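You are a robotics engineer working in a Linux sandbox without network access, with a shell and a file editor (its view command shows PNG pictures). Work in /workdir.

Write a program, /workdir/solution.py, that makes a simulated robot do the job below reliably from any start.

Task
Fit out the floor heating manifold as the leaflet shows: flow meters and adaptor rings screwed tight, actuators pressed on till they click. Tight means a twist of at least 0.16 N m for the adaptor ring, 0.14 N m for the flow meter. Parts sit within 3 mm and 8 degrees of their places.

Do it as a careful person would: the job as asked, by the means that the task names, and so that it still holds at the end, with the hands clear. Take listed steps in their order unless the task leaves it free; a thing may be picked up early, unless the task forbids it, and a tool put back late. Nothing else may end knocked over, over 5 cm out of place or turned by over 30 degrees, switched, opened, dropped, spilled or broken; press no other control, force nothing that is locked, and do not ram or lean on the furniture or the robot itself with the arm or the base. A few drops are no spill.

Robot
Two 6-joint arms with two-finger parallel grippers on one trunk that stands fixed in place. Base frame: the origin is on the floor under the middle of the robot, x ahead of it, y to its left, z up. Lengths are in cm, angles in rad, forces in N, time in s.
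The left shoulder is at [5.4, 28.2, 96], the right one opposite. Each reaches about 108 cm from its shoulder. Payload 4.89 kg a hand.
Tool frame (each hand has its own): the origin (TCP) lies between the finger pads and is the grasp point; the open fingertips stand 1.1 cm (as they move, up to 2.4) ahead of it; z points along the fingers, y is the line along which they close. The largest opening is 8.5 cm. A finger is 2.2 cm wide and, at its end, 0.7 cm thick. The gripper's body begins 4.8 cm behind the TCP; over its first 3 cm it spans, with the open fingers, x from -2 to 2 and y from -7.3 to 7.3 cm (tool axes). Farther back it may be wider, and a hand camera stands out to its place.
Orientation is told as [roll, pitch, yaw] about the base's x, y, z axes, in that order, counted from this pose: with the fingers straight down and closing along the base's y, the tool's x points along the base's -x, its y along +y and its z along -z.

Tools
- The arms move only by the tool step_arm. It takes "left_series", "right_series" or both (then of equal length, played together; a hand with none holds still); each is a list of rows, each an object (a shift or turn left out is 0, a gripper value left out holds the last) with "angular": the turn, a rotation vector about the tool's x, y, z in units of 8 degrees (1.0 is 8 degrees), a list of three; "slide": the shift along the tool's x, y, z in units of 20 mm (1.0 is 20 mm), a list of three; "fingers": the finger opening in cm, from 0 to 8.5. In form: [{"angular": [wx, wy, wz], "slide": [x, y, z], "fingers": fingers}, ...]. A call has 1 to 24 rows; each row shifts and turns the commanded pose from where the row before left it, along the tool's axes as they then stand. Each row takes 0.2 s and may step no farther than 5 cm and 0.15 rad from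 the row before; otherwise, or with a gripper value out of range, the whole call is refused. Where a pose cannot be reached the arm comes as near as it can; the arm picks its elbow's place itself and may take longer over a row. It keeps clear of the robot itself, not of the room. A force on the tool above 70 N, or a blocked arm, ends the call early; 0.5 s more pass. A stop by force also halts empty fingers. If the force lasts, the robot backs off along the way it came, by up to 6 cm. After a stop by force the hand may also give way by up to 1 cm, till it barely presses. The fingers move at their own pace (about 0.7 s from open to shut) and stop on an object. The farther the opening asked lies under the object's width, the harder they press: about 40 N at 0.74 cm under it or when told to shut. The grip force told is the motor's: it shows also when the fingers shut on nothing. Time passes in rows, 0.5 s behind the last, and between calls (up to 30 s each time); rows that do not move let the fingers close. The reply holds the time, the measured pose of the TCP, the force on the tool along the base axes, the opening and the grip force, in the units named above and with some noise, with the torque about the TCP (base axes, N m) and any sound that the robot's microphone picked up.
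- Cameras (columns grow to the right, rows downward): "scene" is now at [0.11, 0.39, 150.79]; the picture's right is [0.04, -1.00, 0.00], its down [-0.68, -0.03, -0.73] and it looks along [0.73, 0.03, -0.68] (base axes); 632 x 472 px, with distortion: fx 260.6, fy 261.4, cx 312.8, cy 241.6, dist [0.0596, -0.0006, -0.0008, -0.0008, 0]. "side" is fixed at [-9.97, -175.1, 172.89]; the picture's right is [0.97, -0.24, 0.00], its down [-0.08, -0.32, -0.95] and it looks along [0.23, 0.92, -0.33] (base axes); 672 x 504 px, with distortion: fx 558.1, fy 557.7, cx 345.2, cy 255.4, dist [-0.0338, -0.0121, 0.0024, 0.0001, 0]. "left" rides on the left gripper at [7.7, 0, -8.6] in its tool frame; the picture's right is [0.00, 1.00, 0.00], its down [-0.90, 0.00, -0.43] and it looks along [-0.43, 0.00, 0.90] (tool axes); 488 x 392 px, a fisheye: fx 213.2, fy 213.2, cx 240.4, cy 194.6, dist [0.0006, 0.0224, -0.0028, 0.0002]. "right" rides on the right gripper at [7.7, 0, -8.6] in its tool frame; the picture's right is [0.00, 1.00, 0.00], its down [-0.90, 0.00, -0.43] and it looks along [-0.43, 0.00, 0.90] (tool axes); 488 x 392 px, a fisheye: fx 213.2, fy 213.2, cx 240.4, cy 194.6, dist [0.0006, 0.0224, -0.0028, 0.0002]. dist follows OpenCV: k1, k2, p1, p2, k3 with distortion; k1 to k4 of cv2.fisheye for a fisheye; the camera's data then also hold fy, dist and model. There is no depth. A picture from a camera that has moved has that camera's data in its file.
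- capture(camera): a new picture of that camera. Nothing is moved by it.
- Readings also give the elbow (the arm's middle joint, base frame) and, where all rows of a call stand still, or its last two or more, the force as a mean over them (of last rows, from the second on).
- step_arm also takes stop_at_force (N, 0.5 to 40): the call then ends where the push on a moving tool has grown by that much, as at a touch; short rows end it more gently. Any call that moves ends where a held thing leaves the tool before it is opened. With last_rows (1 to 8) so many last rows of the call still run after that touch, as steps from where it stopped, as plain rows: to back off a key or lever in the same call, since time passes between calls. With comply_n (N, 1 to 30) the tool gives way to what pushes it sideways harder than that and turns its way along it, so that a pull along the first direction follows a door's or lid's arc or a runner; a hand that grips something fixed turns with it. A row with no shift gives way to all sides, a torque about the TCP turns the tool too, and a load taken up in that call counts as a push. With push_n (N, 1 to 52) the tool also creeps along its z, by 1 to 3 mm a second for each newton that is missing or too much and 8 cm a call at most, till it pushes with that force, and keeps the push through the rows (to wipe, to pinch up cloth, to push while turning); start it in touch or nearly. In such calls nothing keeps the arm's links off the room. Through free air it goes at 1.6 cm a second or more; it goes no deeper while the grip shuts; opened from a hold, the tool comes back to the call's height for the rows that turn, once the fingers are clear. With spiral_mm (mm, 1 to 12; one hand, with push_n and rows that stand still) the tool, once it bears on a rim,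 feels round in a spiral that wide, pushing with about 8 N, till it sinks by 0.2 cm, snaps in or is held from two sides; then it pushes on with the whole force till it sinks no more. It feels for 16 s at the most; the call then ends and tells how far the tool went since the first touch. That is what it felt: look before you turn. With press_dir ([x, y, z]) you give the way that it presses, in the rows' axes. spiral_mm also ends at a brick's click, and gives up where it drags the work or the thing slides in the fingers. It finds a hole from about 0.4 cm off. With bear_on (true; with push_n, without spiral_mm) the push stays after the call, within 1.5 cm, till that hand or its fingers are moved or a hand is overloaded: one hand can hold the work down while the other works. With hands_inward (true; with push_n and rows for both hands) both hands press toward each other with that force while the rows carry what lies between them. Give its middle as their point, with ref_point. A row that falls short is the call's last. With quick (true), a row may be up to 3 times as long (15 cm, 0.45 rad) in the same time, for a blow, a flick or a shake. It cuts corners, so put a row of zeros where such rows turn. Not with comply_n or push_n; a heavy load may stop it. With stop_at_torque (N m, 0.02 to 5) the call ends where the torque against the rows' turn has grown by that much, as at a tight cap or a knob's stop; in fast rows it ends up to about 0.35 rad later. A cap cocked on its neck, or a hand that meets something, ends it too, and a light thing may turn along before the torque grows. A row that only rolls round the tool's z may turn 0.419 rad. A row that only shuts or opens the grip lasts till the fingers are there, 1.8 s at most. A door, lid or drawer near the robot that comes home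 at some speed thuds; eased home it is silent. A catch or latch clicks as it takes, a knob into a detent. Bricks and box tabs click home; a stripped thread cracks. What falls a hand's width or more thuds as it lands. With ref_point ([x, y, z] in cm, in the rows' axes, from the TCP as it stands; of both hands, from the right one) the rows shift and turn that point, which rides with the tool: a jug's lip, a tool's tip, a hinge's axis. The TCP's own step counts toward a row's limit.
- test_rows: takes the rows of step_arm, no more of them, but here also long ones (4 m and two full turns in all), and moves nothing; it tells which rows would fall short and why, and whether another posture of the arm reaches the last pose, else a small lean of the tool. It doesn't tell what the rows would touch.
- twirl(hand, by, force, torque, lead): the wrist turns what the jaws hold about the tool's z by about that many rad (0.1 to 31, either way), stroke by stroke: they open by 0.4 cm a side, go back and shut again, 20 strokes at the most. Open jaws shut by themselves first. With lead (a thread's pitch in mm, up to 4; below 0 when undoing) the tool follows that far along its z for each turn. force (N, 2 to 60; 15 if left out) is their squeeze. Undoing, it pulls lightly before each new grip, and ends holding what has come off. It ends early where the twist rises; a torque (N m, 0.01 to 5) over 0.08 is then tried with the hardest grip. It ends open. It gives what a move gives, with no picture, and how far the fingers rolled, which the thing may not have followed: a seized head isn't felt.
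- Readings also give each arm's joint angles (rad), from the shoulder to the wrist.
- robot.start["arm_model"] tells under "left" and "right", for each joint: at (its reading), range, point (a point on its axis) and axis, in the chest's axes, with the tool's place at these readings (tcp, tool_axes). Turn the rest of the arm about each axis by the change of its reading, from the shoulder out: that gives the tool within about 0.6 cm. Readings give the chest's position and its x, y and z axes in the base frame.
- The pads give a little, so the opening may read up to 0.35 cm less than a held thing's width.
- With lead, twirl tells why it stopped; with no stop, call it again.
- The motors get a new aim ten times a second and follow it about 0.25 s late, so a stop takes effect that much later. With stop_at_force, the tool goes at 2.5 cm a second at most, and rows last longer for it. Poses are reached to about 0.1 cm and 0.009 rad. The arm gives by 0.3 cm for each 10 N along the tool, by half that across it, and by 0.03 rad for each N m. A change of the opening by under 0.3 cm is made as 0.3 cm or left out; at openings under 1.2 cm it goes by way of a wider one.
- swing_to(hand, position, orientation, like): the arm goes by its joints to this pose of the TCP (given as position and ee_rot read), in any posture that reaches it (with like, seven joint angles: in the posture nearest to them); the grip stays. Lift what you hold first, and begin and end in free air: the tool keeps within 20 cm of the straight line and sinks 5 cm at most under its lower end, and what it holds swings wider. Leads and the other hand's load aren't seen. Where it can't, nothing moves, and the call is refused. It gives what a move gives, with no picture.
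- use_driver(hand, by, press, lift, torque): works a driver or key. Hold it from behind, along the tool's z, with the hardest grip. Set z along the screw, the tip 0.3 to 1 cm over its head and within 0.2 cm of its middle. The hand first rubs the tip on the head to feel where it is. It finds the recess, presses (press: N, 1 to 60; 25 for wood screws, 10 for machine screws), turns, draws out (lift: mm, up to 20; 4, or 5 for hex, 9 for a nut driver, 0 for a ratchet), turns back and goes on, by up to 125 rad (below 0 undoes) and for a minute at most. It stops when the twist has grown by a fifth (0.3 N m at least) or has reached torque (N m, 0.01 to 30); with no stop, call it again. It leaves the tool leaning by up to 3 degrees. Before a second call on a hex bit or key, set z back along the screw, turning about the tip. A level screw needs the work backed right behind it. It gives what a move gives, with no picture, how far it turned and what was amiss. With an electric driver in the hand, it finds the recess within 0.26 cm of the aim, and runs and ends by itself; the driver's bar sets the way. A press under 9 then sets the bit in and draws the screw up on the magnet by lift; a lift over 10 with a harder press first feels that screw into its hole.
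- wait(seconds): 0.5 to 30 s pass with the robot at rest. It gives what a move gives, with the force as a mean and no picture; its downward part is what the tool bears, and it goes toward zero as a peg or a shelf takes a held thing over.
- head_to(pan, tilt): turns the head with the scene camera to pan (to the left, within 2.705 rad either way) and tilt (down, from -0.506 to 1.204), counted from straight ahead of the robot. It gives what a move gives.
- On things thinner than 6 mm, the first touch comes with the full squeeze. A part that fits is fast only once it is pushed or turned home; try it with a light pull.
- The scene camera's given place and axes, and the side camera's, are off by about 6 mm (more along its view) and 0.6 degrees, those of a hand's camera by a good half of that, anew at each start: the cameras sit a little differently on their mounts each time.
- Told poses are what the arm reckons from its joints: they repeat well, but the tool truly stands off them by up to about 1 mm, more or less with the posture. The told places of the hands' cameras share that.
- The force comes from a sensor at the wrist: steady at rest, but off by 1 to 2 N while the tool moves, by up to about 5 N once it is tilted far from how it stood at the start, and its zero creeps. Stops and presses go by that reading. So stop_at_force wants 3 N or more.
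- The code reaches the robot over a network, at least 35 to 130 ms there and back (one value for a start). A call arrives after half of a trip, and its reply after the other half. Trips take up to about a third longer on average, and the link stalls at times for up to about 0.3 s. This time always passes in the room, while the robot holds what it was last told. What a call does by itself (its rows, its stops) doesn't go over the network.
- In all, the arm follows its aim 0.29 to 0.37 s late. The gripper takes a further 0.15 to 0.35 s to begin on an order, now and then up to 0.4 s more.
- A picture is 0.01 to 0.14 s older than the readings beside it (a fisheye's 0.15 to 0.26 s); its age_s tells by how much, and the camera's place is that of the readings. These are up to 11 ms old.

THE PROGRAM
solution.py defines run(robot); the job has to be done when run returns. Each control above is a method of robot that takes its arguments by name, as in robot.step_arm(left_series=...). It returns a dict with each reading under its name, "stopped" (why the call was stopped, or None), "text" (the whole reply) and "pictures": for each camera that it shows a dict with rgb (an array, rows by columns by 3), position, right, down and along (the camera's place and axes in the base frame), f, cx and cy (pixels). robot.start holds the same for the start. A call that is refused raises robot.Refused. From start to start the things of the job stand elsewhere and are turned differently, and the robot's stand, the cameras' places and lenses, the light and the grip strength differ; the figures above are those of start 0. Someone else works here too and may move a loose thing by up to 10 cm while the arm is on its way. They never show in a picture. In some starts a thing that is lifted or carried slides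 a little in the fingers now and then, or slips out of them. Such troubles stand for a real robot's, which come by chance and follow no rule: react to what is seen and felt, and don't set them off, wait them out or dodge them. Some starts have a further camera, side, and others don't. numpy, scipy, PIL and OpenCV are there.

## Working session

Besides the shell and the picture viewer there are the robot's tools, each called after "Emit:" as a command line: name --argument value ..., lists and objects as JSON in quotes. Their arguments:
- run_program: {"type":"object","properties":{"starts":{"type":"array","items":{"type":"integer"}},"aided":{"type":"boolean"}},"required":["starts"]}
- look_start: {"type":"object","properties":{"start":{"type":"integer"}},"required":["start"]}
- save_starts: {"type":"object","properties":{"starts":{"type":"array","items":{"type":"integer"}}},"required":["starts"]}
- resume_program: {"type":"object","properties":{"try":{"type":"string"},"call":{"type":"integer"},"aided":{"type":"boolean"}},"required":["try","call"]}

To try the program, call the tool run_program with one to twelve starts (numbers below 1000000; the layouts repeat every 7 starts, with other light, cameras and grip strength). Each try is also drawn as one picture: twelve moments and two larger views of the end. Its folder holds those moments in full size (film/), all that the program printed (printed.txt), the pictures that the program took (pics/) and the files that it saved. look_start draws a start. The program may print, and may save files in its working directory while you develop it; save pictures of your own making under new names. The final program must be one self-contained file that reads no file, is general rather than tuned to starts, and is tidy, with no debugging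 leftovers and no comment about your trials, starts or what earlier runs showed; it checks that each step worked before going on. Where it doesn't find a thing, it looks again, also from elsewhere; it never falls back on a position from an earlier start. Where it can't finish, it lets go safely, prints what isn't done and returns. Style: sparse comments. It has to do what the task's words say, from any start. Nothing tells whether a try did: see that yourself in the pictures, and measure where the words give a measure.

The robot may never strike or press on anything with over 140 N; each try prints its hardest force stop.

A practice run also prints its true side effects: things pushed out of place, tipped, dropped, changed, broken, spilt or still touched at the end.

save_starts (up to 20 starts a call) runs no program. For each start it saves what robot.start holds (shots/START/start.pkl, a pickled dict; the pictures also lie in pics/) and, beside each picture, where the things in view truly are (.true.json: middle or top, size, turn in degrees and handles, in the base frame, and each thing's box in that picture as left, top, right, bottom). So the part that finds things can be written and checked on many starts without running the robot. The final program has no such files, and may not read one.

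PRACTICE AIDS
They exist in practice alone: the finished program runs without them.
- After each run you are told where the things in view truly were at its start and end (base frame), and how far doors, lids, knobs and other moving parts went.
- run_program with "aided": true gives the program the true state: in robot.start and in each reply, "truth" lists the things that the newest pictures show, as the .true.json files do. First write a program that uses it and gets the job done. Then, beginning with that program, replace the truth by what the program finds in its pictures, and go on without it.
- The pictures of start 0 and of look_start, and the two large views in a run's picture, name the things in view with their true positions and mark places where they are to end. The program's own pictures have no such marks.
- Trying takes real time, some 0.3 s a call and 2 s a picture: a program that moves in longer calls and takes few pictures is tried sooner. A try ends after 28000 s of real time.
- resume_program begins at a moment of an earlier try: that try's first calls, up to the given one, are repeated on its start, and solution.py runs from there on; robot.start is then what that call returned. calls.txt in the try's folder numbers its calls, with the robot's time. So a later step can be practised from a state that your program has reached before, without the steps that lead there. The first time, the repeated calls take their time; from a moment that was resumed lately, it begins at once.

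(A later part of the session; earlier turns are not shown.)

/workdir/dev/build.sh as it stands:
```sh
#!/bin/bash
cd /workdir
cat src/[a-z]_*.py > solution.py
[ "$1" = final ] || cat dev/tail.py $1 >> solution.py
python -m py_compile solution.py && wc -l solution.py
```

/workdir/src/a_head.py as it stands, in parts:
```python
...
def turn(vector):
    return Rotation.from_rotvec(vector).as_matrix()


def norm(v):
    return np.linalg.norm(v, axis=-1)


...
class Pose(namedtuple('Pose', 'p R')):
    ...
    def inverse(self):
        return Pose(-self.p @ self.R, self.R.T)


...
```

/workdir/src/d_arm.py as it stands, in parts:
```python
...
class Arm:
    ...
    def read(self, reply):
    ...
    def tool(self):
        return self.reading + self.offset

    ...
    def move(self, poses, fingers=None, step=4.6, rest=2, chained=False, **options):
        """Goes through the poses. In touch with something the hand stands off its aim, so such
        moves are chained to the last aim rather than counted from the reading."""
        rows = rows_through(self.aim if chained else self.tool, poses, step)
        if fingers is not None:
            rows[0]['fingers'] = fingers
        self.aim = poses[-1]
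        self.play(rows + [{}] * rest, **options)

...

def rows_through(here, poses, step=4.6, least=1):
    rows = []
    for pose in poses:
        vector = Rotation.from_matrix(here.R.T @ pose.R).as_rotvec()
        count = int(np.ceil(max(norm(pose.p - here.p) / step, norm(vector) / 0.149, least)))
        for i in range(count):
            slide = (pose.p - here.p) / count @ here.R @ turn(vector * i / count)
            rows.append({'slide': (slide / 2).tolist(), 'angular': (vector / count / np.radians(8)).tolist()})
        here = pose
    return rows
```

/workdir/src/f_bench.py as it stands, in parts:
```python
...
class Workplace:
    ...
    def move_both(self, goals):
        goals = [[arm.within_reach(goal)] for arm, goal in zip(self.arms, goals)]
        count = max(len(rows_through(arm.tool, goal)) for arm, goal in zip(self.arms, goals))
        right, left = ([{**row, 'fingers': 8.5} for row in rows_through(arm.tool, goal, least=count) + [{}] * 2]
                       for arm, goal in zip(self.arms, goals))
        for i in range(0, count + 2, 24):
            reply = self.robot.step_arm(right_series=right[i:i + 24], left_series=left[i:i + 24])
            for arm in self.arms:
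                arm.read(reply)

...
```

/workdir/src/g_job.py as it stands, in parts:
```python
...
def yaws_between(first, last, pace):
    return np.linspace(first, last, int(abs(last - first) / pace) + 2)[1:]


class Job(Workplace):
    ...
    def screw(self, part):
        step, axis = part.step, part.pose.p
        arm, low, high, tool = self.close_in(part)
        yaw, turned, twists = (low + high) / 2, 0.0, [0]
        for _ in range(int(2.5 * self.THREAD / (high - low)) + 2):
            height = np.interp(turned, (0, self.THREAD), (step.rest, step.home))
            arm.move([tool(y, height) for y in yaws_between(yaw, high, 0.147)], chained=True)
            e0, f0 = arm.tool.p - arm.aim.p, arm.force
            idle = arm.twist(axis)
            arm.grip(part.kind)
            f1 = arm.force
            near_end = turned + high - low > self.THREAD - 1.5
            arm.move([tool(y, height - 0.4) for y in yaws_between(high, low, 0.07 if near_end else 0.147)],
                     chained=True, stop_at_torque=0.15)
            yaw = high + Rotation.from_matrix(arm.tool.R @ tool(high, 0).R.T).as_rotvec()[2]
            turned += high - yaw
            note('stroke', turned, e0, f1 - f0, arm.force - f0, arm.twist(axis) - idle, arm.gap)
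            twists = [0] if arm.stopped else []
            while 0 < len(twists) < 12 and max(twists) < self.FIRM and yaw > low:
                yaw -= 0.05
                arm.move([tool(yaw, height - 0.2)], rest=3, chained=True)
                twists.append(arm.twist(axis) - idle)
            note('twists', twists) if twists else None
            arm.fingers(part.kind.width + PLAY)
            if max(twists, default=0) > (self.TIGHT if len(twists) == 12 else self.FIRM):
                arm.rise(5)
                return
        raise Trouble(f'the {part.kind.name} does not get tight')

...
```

View /workdir/runs/013_start5/film.png

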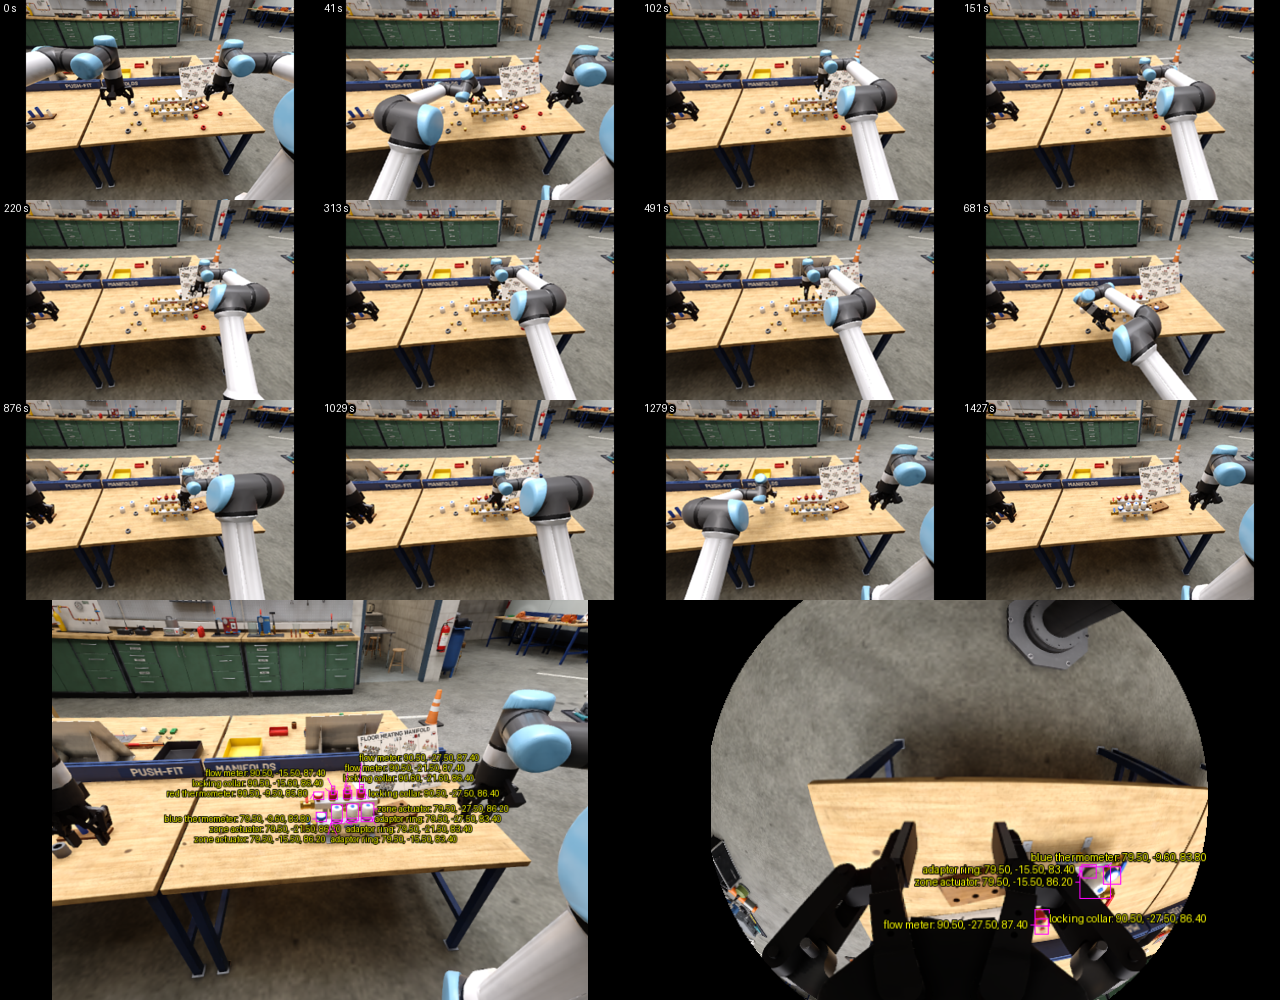

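```bash
cd /workdir; for s in 0 4 5; do echo == $s; grep -v -e "found" -e "stroke " -e "the force on the tool changed" -e "socket" -e "torque grew" -e "at grip" runs/013_start$s/notes.txt | cut -c1-170 | awk '/locate/ && $(NF-3)>0.8 && !/TROUBLE/ {next} {print}' | grep -v -e "verify" -e "hold" | head -75; done
```

```text
== 0
  16.0 #16 p9 manifold 0.6 [79.2 -2.  74. ]
  39.5 #28 p15 calibrated left [79.5  -1.57 73.96] 0.79 [ 7.43  0.32 -8.33]
  65.3 #41 p21 calibrated right [79.46 -1.52 73.92] 0.79 [ 7.59 -0.29 -8.17]
  65.3 #41 p21 plan flow meter right 0.23 tilt 0.18 1.0
  95.4 #50 p23 put [0.01 0.02 0.04] [ 0.1 -0.1  0.3] TRUE [  9.27 -11.33  -9.15] tilt 0 yaw -101.0
  98.9 #52 p23 strokes right 0.21 -0.78 1.54
 224.7 #98 p24 twists [0.   0.24 0.22 0.14 0.24 0.24 0.28 0.36]
 228.4 #101 p25 plan flow meter right 0.33 tilt 0.24 1.0
 246.2 #111 p27 put [-0.06 -0.01  0.03] [0.1 0.6 1.1] TRUE [0.01 0.06 0.06] tilt 0 yaw -80.0
 249.6 #113 p27 strokes left 0.35 -1.35 0.25
 390.5 #171 p28 twists [0.   0.14 0.12 0.18 0.17 0.2  0.18]
 402.6 #178 p28 twists [0.   0.24 0.28 0.51]
 406.4 #181 p29 plan flow meter right 0.55 tilt 0.36 1.0
 429.0 #191 p31 put [-0.02 -0.04  0.03] [ 0.  -0.2 -0.4] TRUE [-0.02  0.09  0.06] tilt 0 yaw -61.0
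 432.3 #193 p31 strokes left 0.35 -1.58 0.16
 564.0 #244 p32 twists [ 0.   -0.01  0.12  0.15]
 578.7 #253 p32 twists [0.   0.23 0.24 0.25 0.27 0.39]
 582.4 #256 p33 plan locking collar right 0.32 tilt 0.18 1.0
 606.9 #266 p35 put [-0.02 -0.04  3.19] [-3.1  0.6 -0.5] TRUE [0.05 0.08 0.1 ] tilt 0 yaw -70.0
 613.3 #267 p35     [reply] stopped in row 8 (right hand): it sank and bears again, or is held from two sides; the commanded pose is now t 
 613.3 #267 p35 spiral [-0.22 -0.12  0.1 ] [0.2 0.7 0.9] stopped in row 8 (right hand): it sank and bears again, or is held from two sides; the commanded pose is now the 
 616.7 #270 p36 plan locking collar right 0.32 tilt 0.24 1.0
 641.0 #280 p38 put [-0.02  0.01 -0.01] [-1.2 -0.2  7.3] TRUE [-0.09 -0.07 -0.05] tilt 0 yaw -2.0
 644.7 #283 p39 plan locking collar right 0.55 tilt 0.42 1.0
 670.4 #294 p41 put [ 0.01 -0.02  0.01] [-1.9 -0.3  7.2] TRUE [-0.01  0.04  0.03] tilt 0 yaw -32.0
 674.0 #297 p42 plan red thermometer right 0.73 tilt 0.66 1.0
 696.3 #307 p44 put [0.03 0.03 0.08] [ 1.   0.7 -0.1] TRUE [-0.06  0.06  0.01] tilt 0 yaw -111.0
 699.6 #310 p45 plan valve insert right 0.03 tilt 0.0 1.0
 717.6 #319 p47 put [ 0.07  0.   -0.06] [-0.7  0.2  0.6] TRUE [-0.04  0.03  0.08] tilt 1 yaw -53.0
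 720.9 #322 p48 plan valve insert right 0.06 tilt 0.06 1.0
 724.1 #324 p49 locate valve insert 1.28 [ 0.1 -0.1  0. ]
 739.6 #331 p50 put [0.06 0.03 0.02] [-0.4  0.4 -0.6] TRUE [-0.05  0.08  0.  ] tilt 1 yaw -104.0
 742.9 #334 p51 plan valve insert left 0.11 tilt 0.0 1.0
 765.4 #344 p53 put [ 0.    0.01 -0.06] [-0.7 -0.1  1.4] TRUE [0.   0.08 0.08] tilt 0 yaw -99.0
 768.7 #347 p54 plan adaptor ring left 0.07 tilt 0.06 1.0
 771.9 #349 p55 locate adaptor ring 1.1 [ 0.1 -0.1  0. ]
 789.1 #356 p56 put [-0.02 -0.11 -0.03] [-0.2 -0.5  0.5] TRUE [0.   0.1  0.07] tilt 0 yaw -133.0
 792.4 #358 p56 strokes left 0.0 -1.46 1.44
 901.3 #393 p57 twists [0.   0.19 0.22 0.23 0.3 ]
 904.6 #396 p58 plan adaptor ring left 0.02 tilt 0.0 1.0
 926.1 #405 p60 put [ 0.02 -0.04  0.  ] [ 0.7 -0.2  0.8] TRUE [-0.01  0.11 -0.11] tilt 0 yaw -162.0
 929.3 #407 p60 strokes left 0.0 -1.39 1.51
1042.5 #445 p61 twists [0.   0.19 0.21 0.24 0.26 0.3  0.26 0.39]
1046.2 #448 p62 plan adaptor ring left 0.52 tilt 0.18 2.0
1070.8 #457 p64 put [ 0.06 -0.01 -0.18] [-0.4  0.5  0.7] TRUE [-0.02  0.11 -0.03] tilt 0 yaw -151.0
1074.2 #459 p64 strokes left 0.0 -1.32 1.58
1188.5 #498 p65 twists [0.   0.12 0.18 0.17 0.22 0.2  0.26 0.16 0.53]
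1191.8 #501 p66 plan actuator left 0.07 tilt 0.06 1.0
1210.2 #510 p68 put [-0.1   0.06  0.28] [-3.1  0.5  0.6] TRUE [0.18 0.03 0.23] tilt 0 yaw -121.0
1220.7 #511 p68     [reply] stopped in row 8 (left hand): it sank and bears again, or is held from two sides; the commanded pose is now th 
1220.7 #511 p68 spiral [-0.23 -0.01  0.28] [-1.3  1.5  0.4] stopped in row 8 (left hand): it sank and bears again, or is held from two sides; the commanded pose is now th
1234.7 #517 p69 touch [ 0.08 -0.06  0.24] [-1.3  0.5  1.4]
1237.8 #518 p69     [reply] None heard: snap
1237.8 #518 p69 press [ 0.08 -0.01  0.11] [-7.4 -1.9 35.3] True TRUE [0.01 0.07 0.15] tilt 0 yaw -122.0
1239.8 #520 p70 plan actuator left 0.15 tilt 0.0 1.0
1262.1 #530 p72 put [-0.12  0.04  0.17] [-3.2  1.  -6. ] TRUE [ 0.09 -0.07  0.1 ] tilt 0 yaw -161.0
1266.3 #533 p73 plan actuator left 0.11 tilt 0.06 1.0
1285.4 #542 p75 put [-0.07  0.06  0.24] [-3.5  2.6 -5. ] TRUE [ 0.18 -0.09  0.23] tilt 2 yaw -111.0
1289.4 #545 p76 plan blue thermometer right 0.37 tilt 0.12 1.0
1297.3 #548 p77 locate blue thermometer 1.18 [ 0.  -0.1  0. ]
1314.0 #555 p78 put [-0.    0.02  0.04] [-0.5 -0.2  0.7] TRUE [0.03 0.06 0.1 ] tilt 0 yaw -10.0
1321.4 #559 p79 end 44.34
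== 4
  16.5 #16 p9 manifold 0.6 [ 79.2 -11.6  74. ]
  40.8 #28 p15 calibrated left [ 79.48 -11.51  73.87] 0.79 [ 7.59  0.11 -8.33]
  67.3 #41 p21 calibrated right [ 79.52 -11.51  73.97] 0.81 [ 7.58 -0.24 -8.31]
  67.3 #41 p21 plan flow meter right 0.21 tilt 0.12 1.0
  98.9 #50 p23 put [-0.04  0.01  0.09] [ 0.4 -0.4  0.4] TRUE [  7.06 -15.28  -9.02] tilt 0 yaw -95.0
 102.3 #52 p23 strokes right 0.0 -0.89 2.01
 211.6 #89 p24 twists [0.   0.17 0.19 0.22 0.23 0.25 0.46]
 215.4 #92 p25 plan flow meter right 0.26 tilt 0.12 1.0
 234.5 #102 p27 put [ 0.01  0.05 -0.06] [ 0.2 -0.3  1.2] TRUE [-0.03 -0.02  0.18] tilt 0 yaw -85.0
 237.9 #104 p27 strokes right 0.07 -0.96 1.65
 353.8 #145 p28 twists [0.   0.15 0.17 0.19 0.19 0.23 0.34]
 357.7 #148 p29 plan flow meter right 0.24 tilt 0.18 1.0
 377.4 #158 p31 put [-0.03 -0.01  0.02] [ 0.3 -0.5  1.1] TRUE [0.04 0.04 0.21] tilt 0 yaw -55.0
 380.8 #160 p31 strokes right 0.14 -0.32 1.13
 524.9 #222 p32 twists [0.   0.14 0.15 0.2  0.2  0.22 0.24 0.23 0.39]
 528.7 #225 p33 plan locking collar right 0.11 tilt 0.06 1.0
 533.8 #228 p34 locate locking collar 1.05 [ 0.  -0.1  0. ]
 554.1 #236 p35 put [-0.   -0.07 -0.01] [-1.6 -0.3 10.3] TRUE [-0.1  -0.07  0.14] tilt 0 yaw -52.0
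 557.9 #239 p36 plan locking collar right 0.19 tilt 0.12 1.0
 561.5 #241 p37 locate locking collar 1.01 [ 0.  -0.1  0. ]
 581.4 #248 p38 put [-0.03 -0.05  0.13] [ 0.1 -0.1  0.8] TRUE [ 0.05 -0.02  0.15] tilt 0 yaw -52.0
 584.8 #251 p39 plan locking collar right 0.44 tilt 0.18 2.0
 590.8 #254 p40 locate locking collar 0.99 [ 0.  -0.1  0. ]
 611.5 #262 p41 put [0.04 0.05 0.05] [ 0.  -0.3  1.3] TRUE [ 0.06 -0.01  0.13] tilt 0 yaw -75.0
 614.9 #265 p42 plan red thermometer right 0.37 tilt 0.3 1.0
 619.8 #268 p43 locate red thermometer 1.08 [ 0.1 -0.1  0. ]
 637.2 #275 p44 put [-0.01  0.01  0.05] [ 0.5 -0.4  0.2] TRUE [-0.04 -0.01  0.12] tilt 0 yaw -35.0
 640.6 #278 p45 plan valve insert right 0.13 tilt 0.12 1.0
 644.5 #280 p46 locate valve insert 0.78 [0. 0. 0.]
 661.2 #287 p47 put [ 0.   -0.01 -0.02] [0.3 0.3 0.4] TRUE [0.01 0.02 0.12] tilt 1 yaw -104.0
 664.6 #290 p48 plan valve insert left 0.23 tilt 0.12 1.0
 687.7 #300 p50 put [ 0.02 -0.01  1.5 ] [-1.3  0.7  2.4] TRUE [ 0.11 -0.04  0.16] tilt 0 yaw -145.0
 694.9 #301 p50     [reply] stopped in row 8 (left hand): it sank and bears again, or is held from two sides; the commanded pose is now th 
 694.9 #301 p50 spiral [-0.16  0.07  0.11] [ 0.6 -0.2 -1. ] stopped in row 8 (left hand): it sank and bears again, or is held from two sides; the commanded pose is now th
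 698.4 #304 p51 plan valve insert left 0.58 tilt 0.06 2.0
 720.2 #313 p53 put [-0.02 -0.03  0.04] [0.  0.2 0.6] TRUE [0.05 0.02 0.16] tilt 1 yaw -80.0
 723.6 #316 p54 plan adaptor ring right 0.16 tilt 0.0 1.0
 750.6 #326 p56 put [-0.05 -0.04  0.02] [-0.3  0.5 -0.5] TRUE [0.06 0.03 0.  ] tilt 0 yaw -102.0
 754.0 #328 p56 strokes right 0.0 -0.87 2.03
 869.1 #364 p57 twists [0.   0.18 0.23 0.28 0.28 0.31]
 886.4 #374 p61 plan adaptor ring left 0.23 tilt 0.12 1.0
 914.9 #384 p63 put [-0.   -0.06 -0.04] [-0.5  0.1  0.7] TRUE [0.02 0.06 0.01] tilt 0 yaw -99.0
 918.4 #386 p63 strokes right 0.0 -0.79 2.11
1039.5 #424 p64 twists [0.   0.18 0.24 0.29 0.28 0.26 0.45]
1059.8 #433 p68 plan adaptor ring left 1.1 tilt 0.0 1.0
1093.4 #443 p70 put [-0.   -0.01 -0.04] [ 0.3 -0.3  0.5] TRUE [0.03 0.04 0.17] tilt 0 yaw 178.0
1096.9 #445 p70 strokes left 0.0 -0.86 2.04
1213.1 #483 p71 twists [0.   0.17 0.18 0.2  0.24 0.28 0.27 0.31]
1216.5 #486 p72 plan actuator left 0.3 tilt 0.3 1.0
1238.7 #495 p74 put [-0.04 -0.02  0.18] [ 0.1 -0.2  0.6] TRUE [0.03 0.01 0.23] tilt 1 yaw -109.0
1253.0 #501 p75 touch [ 0.03 -0.02  0.23] [0.5 0.3 0.1]
1256.1 #502 p75     [reply] None heard: snap
1256.1 #502 p75 press [0.01 0.01 0.07] [-5.9  0.1 33.1] True TRUE [0.02 0.01 0.24] tilt 0 yaw -109.0
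1258.2 #504 p76 plan actuator left 0.38 tilt 0.24 1.0
1283.3 #514 p78 put [-0.05  0.02  0.09] [0.2 0.  0.3] TRUE [ 0.06 -0.08  0.27] tilt 0 yaw -149.0
1297.6 #520 p79 touch [0.01 0.04 0.23] [0.4 0.2 0.6]
1300.7 #521 p79     [reply] None heard: snap
1300.7 #521 p79 press [0.03 0.07 0.1 ] [-6.  -0.1 33.2] True TRUE [0.02 0.01 0.24] tilt 1 yaw -149.0
1302.8 #523 p80 plan actuator left 0.42 tilt 0.06 2.0
1327.9 #533 p82 put [-0.03  0.03  0.07] [0.1 0.7 0.9] TRUE [ 0.12 -0.09  0.29] tilt 1 yaw -73.0
1341.8 #539 p83 touch [0.07 0.01 0.23] [1.  0.1 1.2]
1344.9 #540 p83     [reply] None heard: snap
1344.9 #540 p83 press [0.07 0.05 0.09] [-5.4 -2.6 33.7] True TRUE [0.01 0.01 0.24] tilt 0 yaw -72.0
1347.0 #542 p84 plan blue thermometer right 0.09 tilt 0.0 1.0
1350.3 #544 p85 locate blue thermometer 1.16 [ 0.1 -0.1  0. ]
1367.7 #551 p86 put [ 0.01  0.02 -0.06] [1.3 0.2 0.1] TRUE [ 0.04 -0.08  0.13] tilt 1 yaw -35.0
1375.0 #555 p87 end 61.57
== 5
  16.5 #16 p9 manifold 0.63 [ 79.6 -22.   74. ]
  41.3 #28 p15 calibrated left [ 79.45 -21.62  73.97] 0.81 [ 8.03  0.12 -8.93]
  67.3 #41 p21 calibrated right [ 79.48 -21.56  73.87] 0.73 [ 8.02  0.17 -9.31]
  67.3 #41 p21 plan flow meter right 0.02 tilt 0.0 1.0
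  98.8 #50 p23 put [ 0.07  0.02 -0.11] [ 1.  -0.5  1.3] TRUE [-0.23 -9.89 -8.96] tilt 0 yaw -71.0
 102.2 #52 p23 strokes right 0.0 -1.0 1.9
 212.3 #90 p24 twists [0.   0.14 0.19 0.22 0.25 0.24 0.25 0.33]
 215.7 #93 p25 plan flow meter right 0.07 tilt 0.0 1.0
 234.8 #103 p27 put [ 0.06  0.02 -0.15] [ 0.6 -0.3  0.5] TRUE [-0.04  0.09  0.08] tilt 0 yaw -20.0
 238.2 #105 p27 strokes right 0.0 -0.93 1.97
 348.1 #143 p28 twists [0.   0.16 0.17 0.17 0.24 0.2  0.21 0.33]
 351.6 #146 p29 plan flow meter right 0.8 tilt 0.24 1.0
 378.0 #156 p31 put [ 0.03 -0.03  0.04] [ 0.5 -0.6  0.5] TRUE [0.01 0.12 0.05] tilt 0 yaw 180.0
 381.4 #158 p31 strokes right 0.0 -0.14 2.76
 494.2 #196 p32 twists [0.   0.16 0.17 0.21 0.2  0.22 0.24 0.34]
 497.6 #199 p33 plan locking collar right 0.06 tilt 0.0 1.0
 522.7 #210 p35 put [-0.02 -0.02  0.03] [-2.6 -0.6 10.7] TRUE [0.12 0.07 0.  ] tilt 0 yaw -33.0
 526.5 #213 p36 plan locking collar right 0.06 tilt 0.0 1.0
 550.6 #223 p38 put [ 0.04 -0.07 -0.02] [-0.1  0.3  1.2] TRUE [0.07 0.05 0.05] tilt 0 yaw -49.0
 554.0 #226 p39 plan locking collar right 0.27 tilt 0.06 1.0
 578.9 #237 p41 put [ 0.01 -0.01 -0.09] [-1.2  0.2  9.1] TRUE [-0.03  0.05  0.07] tilt 0 yaw -107.0
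 582.8 #240 p42 plan red thermometer right 0.19 tilt 0.12 1.0
 604.5 #250 p44 put [-0.05 -0.01  0.17] [-0.8 -0.7  1.7] TRUE [0.08 0.09 0.01] tilt 1 yaw -21.0
 608.0 #253 p45 plan valve insert right 0.0 tilt 0.0 1.0
 627.5 #262 p47 put [0.05 0.01 0.07] [-0.3 -0.1  1.1] TRUE [0.04 0.09 0.04] tilt 0 yaw -143.0
 630.9 #265 p48 plan valve insert right 0.02 tilt 0.0 1.0
 641.3 #270 p49 TROUBLE the fingers missed the valve insert
 666.8 #291 p59 missing valve insert
 666.8 #291 p59 candidates [0.3  0.37 0.45 0.64 1.03]
 691.6 #298 p62 examined [67.2  -2.5  75.47] [0.65 0.58 0.64 1.31] [1.46 1.65 1.51 0.  ] valve insert [67.37 -2.35 73.97] [0. 0. 1.]
 691.6 #298 p62 plan valve insert right 0.01 tilt 0.0 1.0
 712.0 #307 p64 put [-0.03  0.02  0.13] [-0.2 -0.5  1. ] TRUE [ 0.07  0.07 -0.07] tilt 0 yaw -71.0
 715.4 #310 p65 rearrange 0.0 0.0 left 3.2 1.04 1.04 [72.37 35.79 76.95]
 788.6 #329 p69 examined [71.   35.   75.47] [0.74 0.76 0.71 1.47] [1.58 1.51 1.68 0.  ] valve insert [70.95 34.99 73.97] [0. 0. 1.]
 788.6 #329 p69 plan valve insert left 0.25 tilt 0.24 1.0
 809.9 #338 p71 put [ 0.03 -0.01  1.47] [-1.1  0.9  1.1] TRUE [0.08 0.04 0.09] tilt 0 yaw -156.0
 817.8 #339 p71     [reply] stopped in row 8 (left hand): it sank and bears again, or is held from two sides; the commanded pose is now th 
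 817.8 #339 p71 spiral [-0.16 -0.01  0.09] [0.3 1.4 0.7] stopped in row 8 (left hand): it sank and bears again, or is held from two sides; the commanded pose is now the m
 821.6 #342 p72 plan adaptor ring right 0.11 tilt 0.0 1.0
 849.6 #352 p74 put [ 0.05 -0.05 -0.01] [0.8 0.3 1.2] TRUE [ 0.04  0.12 -0.05] tilt 0 yaw -130.0
 852.8 #354 p74 strokes right 0.0 -1.0 1.9
 969.3 #393 p75 twists [0.   0.15 0.16 0.2  0.2  0.3  0.27 0.28 0.56]
 973.1 #396 p76 plan adaptor ring right 0.02 tilt 0.0 1.0
 994.7 #405 p78 put [-0.01 -0.03 -0.02] [0.7 0.1 0.6] TRUE [0.05 0.11 0.06] tilt 0 yaw -82.0
 998.1 #407 p78 strokes right 0.0 -0.92 1.98
1112.0 #443 p79 twists [0.   0.2  0.23 0.26 0.29 0.3 ]
1115.9 #446 p80 plan adaptor ring left 0.29 tilt 0.18 1.0
1139.9 #456 p82 put [-0.03  0.02 -0.01] [-0.2  0.6  1.1] TRUE [ 0.05  0.13 -0.  ] tilt 0 yaw -114.0
1143.3 #458 p82 strokes right 0.0 -0.84 2.06
1263.1 #497 p83 twists [0.   0.19 0.23 0.27 0.25 0.3  0.3  0.62]
1267.0 #500 p84 plan actuator left 0.65 tilt 0.54 1.0
1293.6 #510 p86 put [-0.05  0.02  0.14] [-1.1  2.7 -0.1] TRUE [0.05 0.   0.12] tilt 1 yaw -94.0
1307.8 #516 p87 touch [-0.08  0.02  0.33] [0.  0.2 1.5]
1311.0 #517 p87     [reply] None heard: snap
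1311.0 #517 p87 press [-0.07  0.01  0.15] [-6.8  1.5 32.7] True TRUE [0.07 0.12 0.14] tilt 1 yaw -94.0
1313.1 #519 p88 plan actuator left 0.49 tilt 0.36 1.0
1337.2 #529 p90 put [-0.03  0.03  0.16] [-0.5  1.7  0.2] TRUE [0.04 0.12 0.21] tilt 0 yaw -112.0
1351.6 #535 p91 touch [-0.01 -0.01  0.32] [0.1 0.  0.9]
1354.7 #536 p91     [reply] None heard: snap
1354.7 #536 p91 press [-0.02 -0.01  0.17] [-6.2 -1.4 32.8] True TRUE [0.05 0.12 0.14] tilt 0 yaw -112.0
1356.8 #538 p92 plan actuator left 0.54 tilt 0.3 1.0
1380.1 #548 p94 put [0.01 0.06 0.23] [-0.2  1.4  0.2] TRUE [0.09 0.03 0.04] tilt 1 yaw -66.0
1394.5 #554 p95 touch [ 0.05 -0.01  0.32] [ 0.2 -0.2  1.1]
1397.6 #555 p95     [reply] None heard: snap
1397.6 #555 p95 press [0.04 0.02 0.18] [-7.2 -2.3 33.7] True TRUE [0.03 0.12 0.14] tilt 1 yaw -65.0
1399.7 #557 p96 plan blue thermometer right 0.11 tilt 0.0 1.0
1419.7 #566 p98 put [ 0.02  0.03 -0.11] [0.6 0.7 0.9] TRUE [ 0.04  0.   -0.  ] tilt 0 yaw -11.0
1426.7 #570 p99 end 84.69
```

```bash
cd /workdir; python - <<'E'
s=open('src/d_arm.py').read()
old=s[s.index("def rows_through"):]
new='''def rows_through(here, poses, step=4.6, least=1):
    """The rows that lead through the poses, and the pose where they end. They are given in whole
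    tenths of a millimetre, as the arm takes them, and each makes up for the rounding of the last."""
    rows = []
    for pose in poses:
        start, vector = here, rotation(here.R.T @ pose.R)
        count = int(np.ceil(max(norm(pose.p - start.p) / step, norm(vector) / 0.148, least)))
        for t in np.arange(1, count + 1) / count:
            ahead = here.inverse() @ Pose(start.p + t * (pose.p - start.p), start.R @ turn(t * vector))
            slide, angular = ahead.p.round(2), rotation(ahead.R).round(3)
            rows.append({'slide': (slide / 2).tolist(), 'angular': (angular / np.radians(8)).tolist()})
            here = here @ Pose(slide, turn(angular))
    return rows, here
'''
s=s.replace(old,new)
s=s.replace('''        rows = rows_through(self.aim if chained else self.tool, poses, step)
        if fingers is not None:
            rows[0]['fingers'] = fingers
        self.aim = poses[-1]
''','''        rows, self.aim = rows_through(self.aim if chained else self.tool, poses, step)
        if fingers is not None:
            rows[0]['fingers'] = fingers
''')
open('src/d_arm.py','w').write(s)
s=open('src/a_head.py').read()
s=s.replace('''def norm(v):''','''def rotation(matrix):
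    return Rotation.from_matrix(matrix).as_rotvec()


def norm(v):''')
open('src/a_head.py','w').write(s)
s=open('src/f_bench.py').read()
s=s.replace("max(len(rows_through(arm.tool, goal)) for","max(len(rows_through(arm.tool, goal)[0]) for")
s=s.replace("rows_through(arm.tool, goal, least=count) + [{}] * 2]","rows_through(arm.tool, goal, least=count)[0] + [{}] * 2]")
open('src/f_bench.py','w').write(s)
s=open('src/g_job.py').read()
s=s.replace("Rotation.from_matrix(arm.tool.R @ tool(high, 0).R.T).as_rotvec()[2]","rotation(arm.tool.R @ tool(high, 0).R.T)[2]")
s=s.replace("e0, f0 = arm.tool.p - arm.aim.p, arm.force","e0, f0 = np.r_[arm.tool.p - arm.aim.p, 10 * rotation(arm.tool.R @ arm.aim.R.T)], arm.force")
s=s.replace("yaws_between(yaw, high, 0.147)","yaws_between(yaw, high, 0.146)").replace("else 0.147)","else 0.146)")
open('src/g_job.py','w').write(s)
E
grep -h verify runs/013_start*/notes.txt | awk '{print $5,$6}' | sort -k2 -n | head -12 | tr '\n' ';'; echo; grep -h verify runs/013_start*/notes.txt | awk '{print $5}' | sort -n | uniq -c | tr '\n' ';'; echo; grep -B1 -A1 verify runs/013_start4/notes.txt | sed -n '/ 869/,/1060/p' | cut -c1-150; grep -h "hold" runs/013_start*/notes.txt | awk '{print $5,$6}' | sort -k2 -n | head -8 | tr '\n' ';'; grep -h "locate" runs/013_start*/notes.txt | sed 's/.*locate //' | awk -F'[' '{print $1}' | awk '{print $NF, $1}' | sort -n | head -12 | tr '\n' ';'
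```

```text
-0.05 0.77;-0.15 0.81;-0.2 0.84;-0.0 0.93;-0.35 0.96;0.05 0.96;-0.1 0.99;0.1 0.99;0.2 0.99;-0.05 1.01;-0.05 1.01;-0.0 1.02;
      1 -0.35;      6 -0.2;      8 -0.15;      8 -0.1;      8 -0.05;     12 -0.0;     10 0.05;      6 0.1;      7 0.15;      1 0.2;      1 0.25;      2 0.3;
 869.1 #364 p57 twists [0.   0.18 0.23 0.28 0.28 0.31]
 873.6 #367 p58 verify 0.3 1.04 TRUE [0.02 0.01 0.18] tilt 0 yaw -96.0
 886.4 #374 p61 verify 0.05 1.06 TRUE [0.02 0.01 0.18] tilt 0 yaw -96.0
 886.4 #374 p61 plan adaptor ring left 0.23 tilt 0.12 1.0
--
1039.5 #424 p64 twists [0.   0.18 0.24 0.29 0.28 0.26 0.45]
1043.3 #427 p65 verify 0.3 1.05 TRUE [0.02 0.01 0.18] tilt 0 yaw -99.0
1059.8 #433 p68 verify 0.05 1.05 TRUE [0.02 0.01 0.18] tilt 0 yaw -99.0
1059.8 #433 p68 plan adaptor ring left 1.1 tilt 0.0 1.0
--
1213.1 #483 p71 twists [0.   0.17 0.18 0.2  0.24 0.28 0.27 0.31]
1216.5 #486 p72 verify -0.05 1.22 TRUE [0.01 0.01 0.18] tilt 0 yaw 179.0
1216.5 #486 p72 plan actuator left 0.3 tilt 0.3 1.0
--
1256.1 #502 p75 press [0.01 0.01 0.07] [-5.9  0.1 33.1] True TRUE [0.02 0.01 0.24] tilt 0 yaw -109.0
1258.2 #504 p76 verify -0.05 1.26 TRUE [0.02 0.01 0.24] tilt 0 yaw -109.0
1258.2 #504 p76 plan actuator left 0.38 tilt 0.24 1.0
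--
1300.7 #521 p79 press [0.03 0.07 0.1 ] [-6.  -0.1 33.2] True TRUE [0.02 0.01 0.24] tilt 1 yaw -149.0
1302.8 #523 p80 verify -0.15 1.35 TRUE [0.02 0.01 0.24] tilt 0 yaw -149.0
1302.8 #523 p80 plan actuator left 0.42 tilt 0.06 2.0
--
1344.9 #540 p83 press [0.07 0.05 0.09] [-5.4 -2.6 33.7] True TRUE [0.01 0.01 0.24] tilt 0 yaw -72.0
1347.0 #542 p84 verify -0.0 1.32 TRUE [0.01 0.01 0.24] tilt 0 yaw -72.0
1347.0 #542 p84 plan blue thermometer right 0.09 tilt 0.0 1.0
--
1367.7 #551 p86 put [ 0.01  0.02 -0.06] [1.3 0.2 0.1] TRUE [ 0.04 -0.08  0.13] tilt 1 yaw -35.0
1370.9 #554 p87 verify -0.1 1.18 TRUE [ 0.01 -0.09  0.03] tilt 0 yaw -35.0
1375.0 #555 p87 end 61.57
0.35 0.52;-0.1 0.53;0.05 0.53;0.1 0.53;-0.1 0.54;0.0 0.54;0.0 0.55;0.1 0.55;0.77 actuator;0.77 adaptor;0.78 valve;0.84 actuator;0.84 valve;0.86 adaptor;0.86 flow;0.87 actuator;0.87 valve;0.9 actuator;0.9 adaptor;0.91 adaptor;
```

```bash
cd /workdir; dev/build.sh
```

```text
1492 solution.py
```

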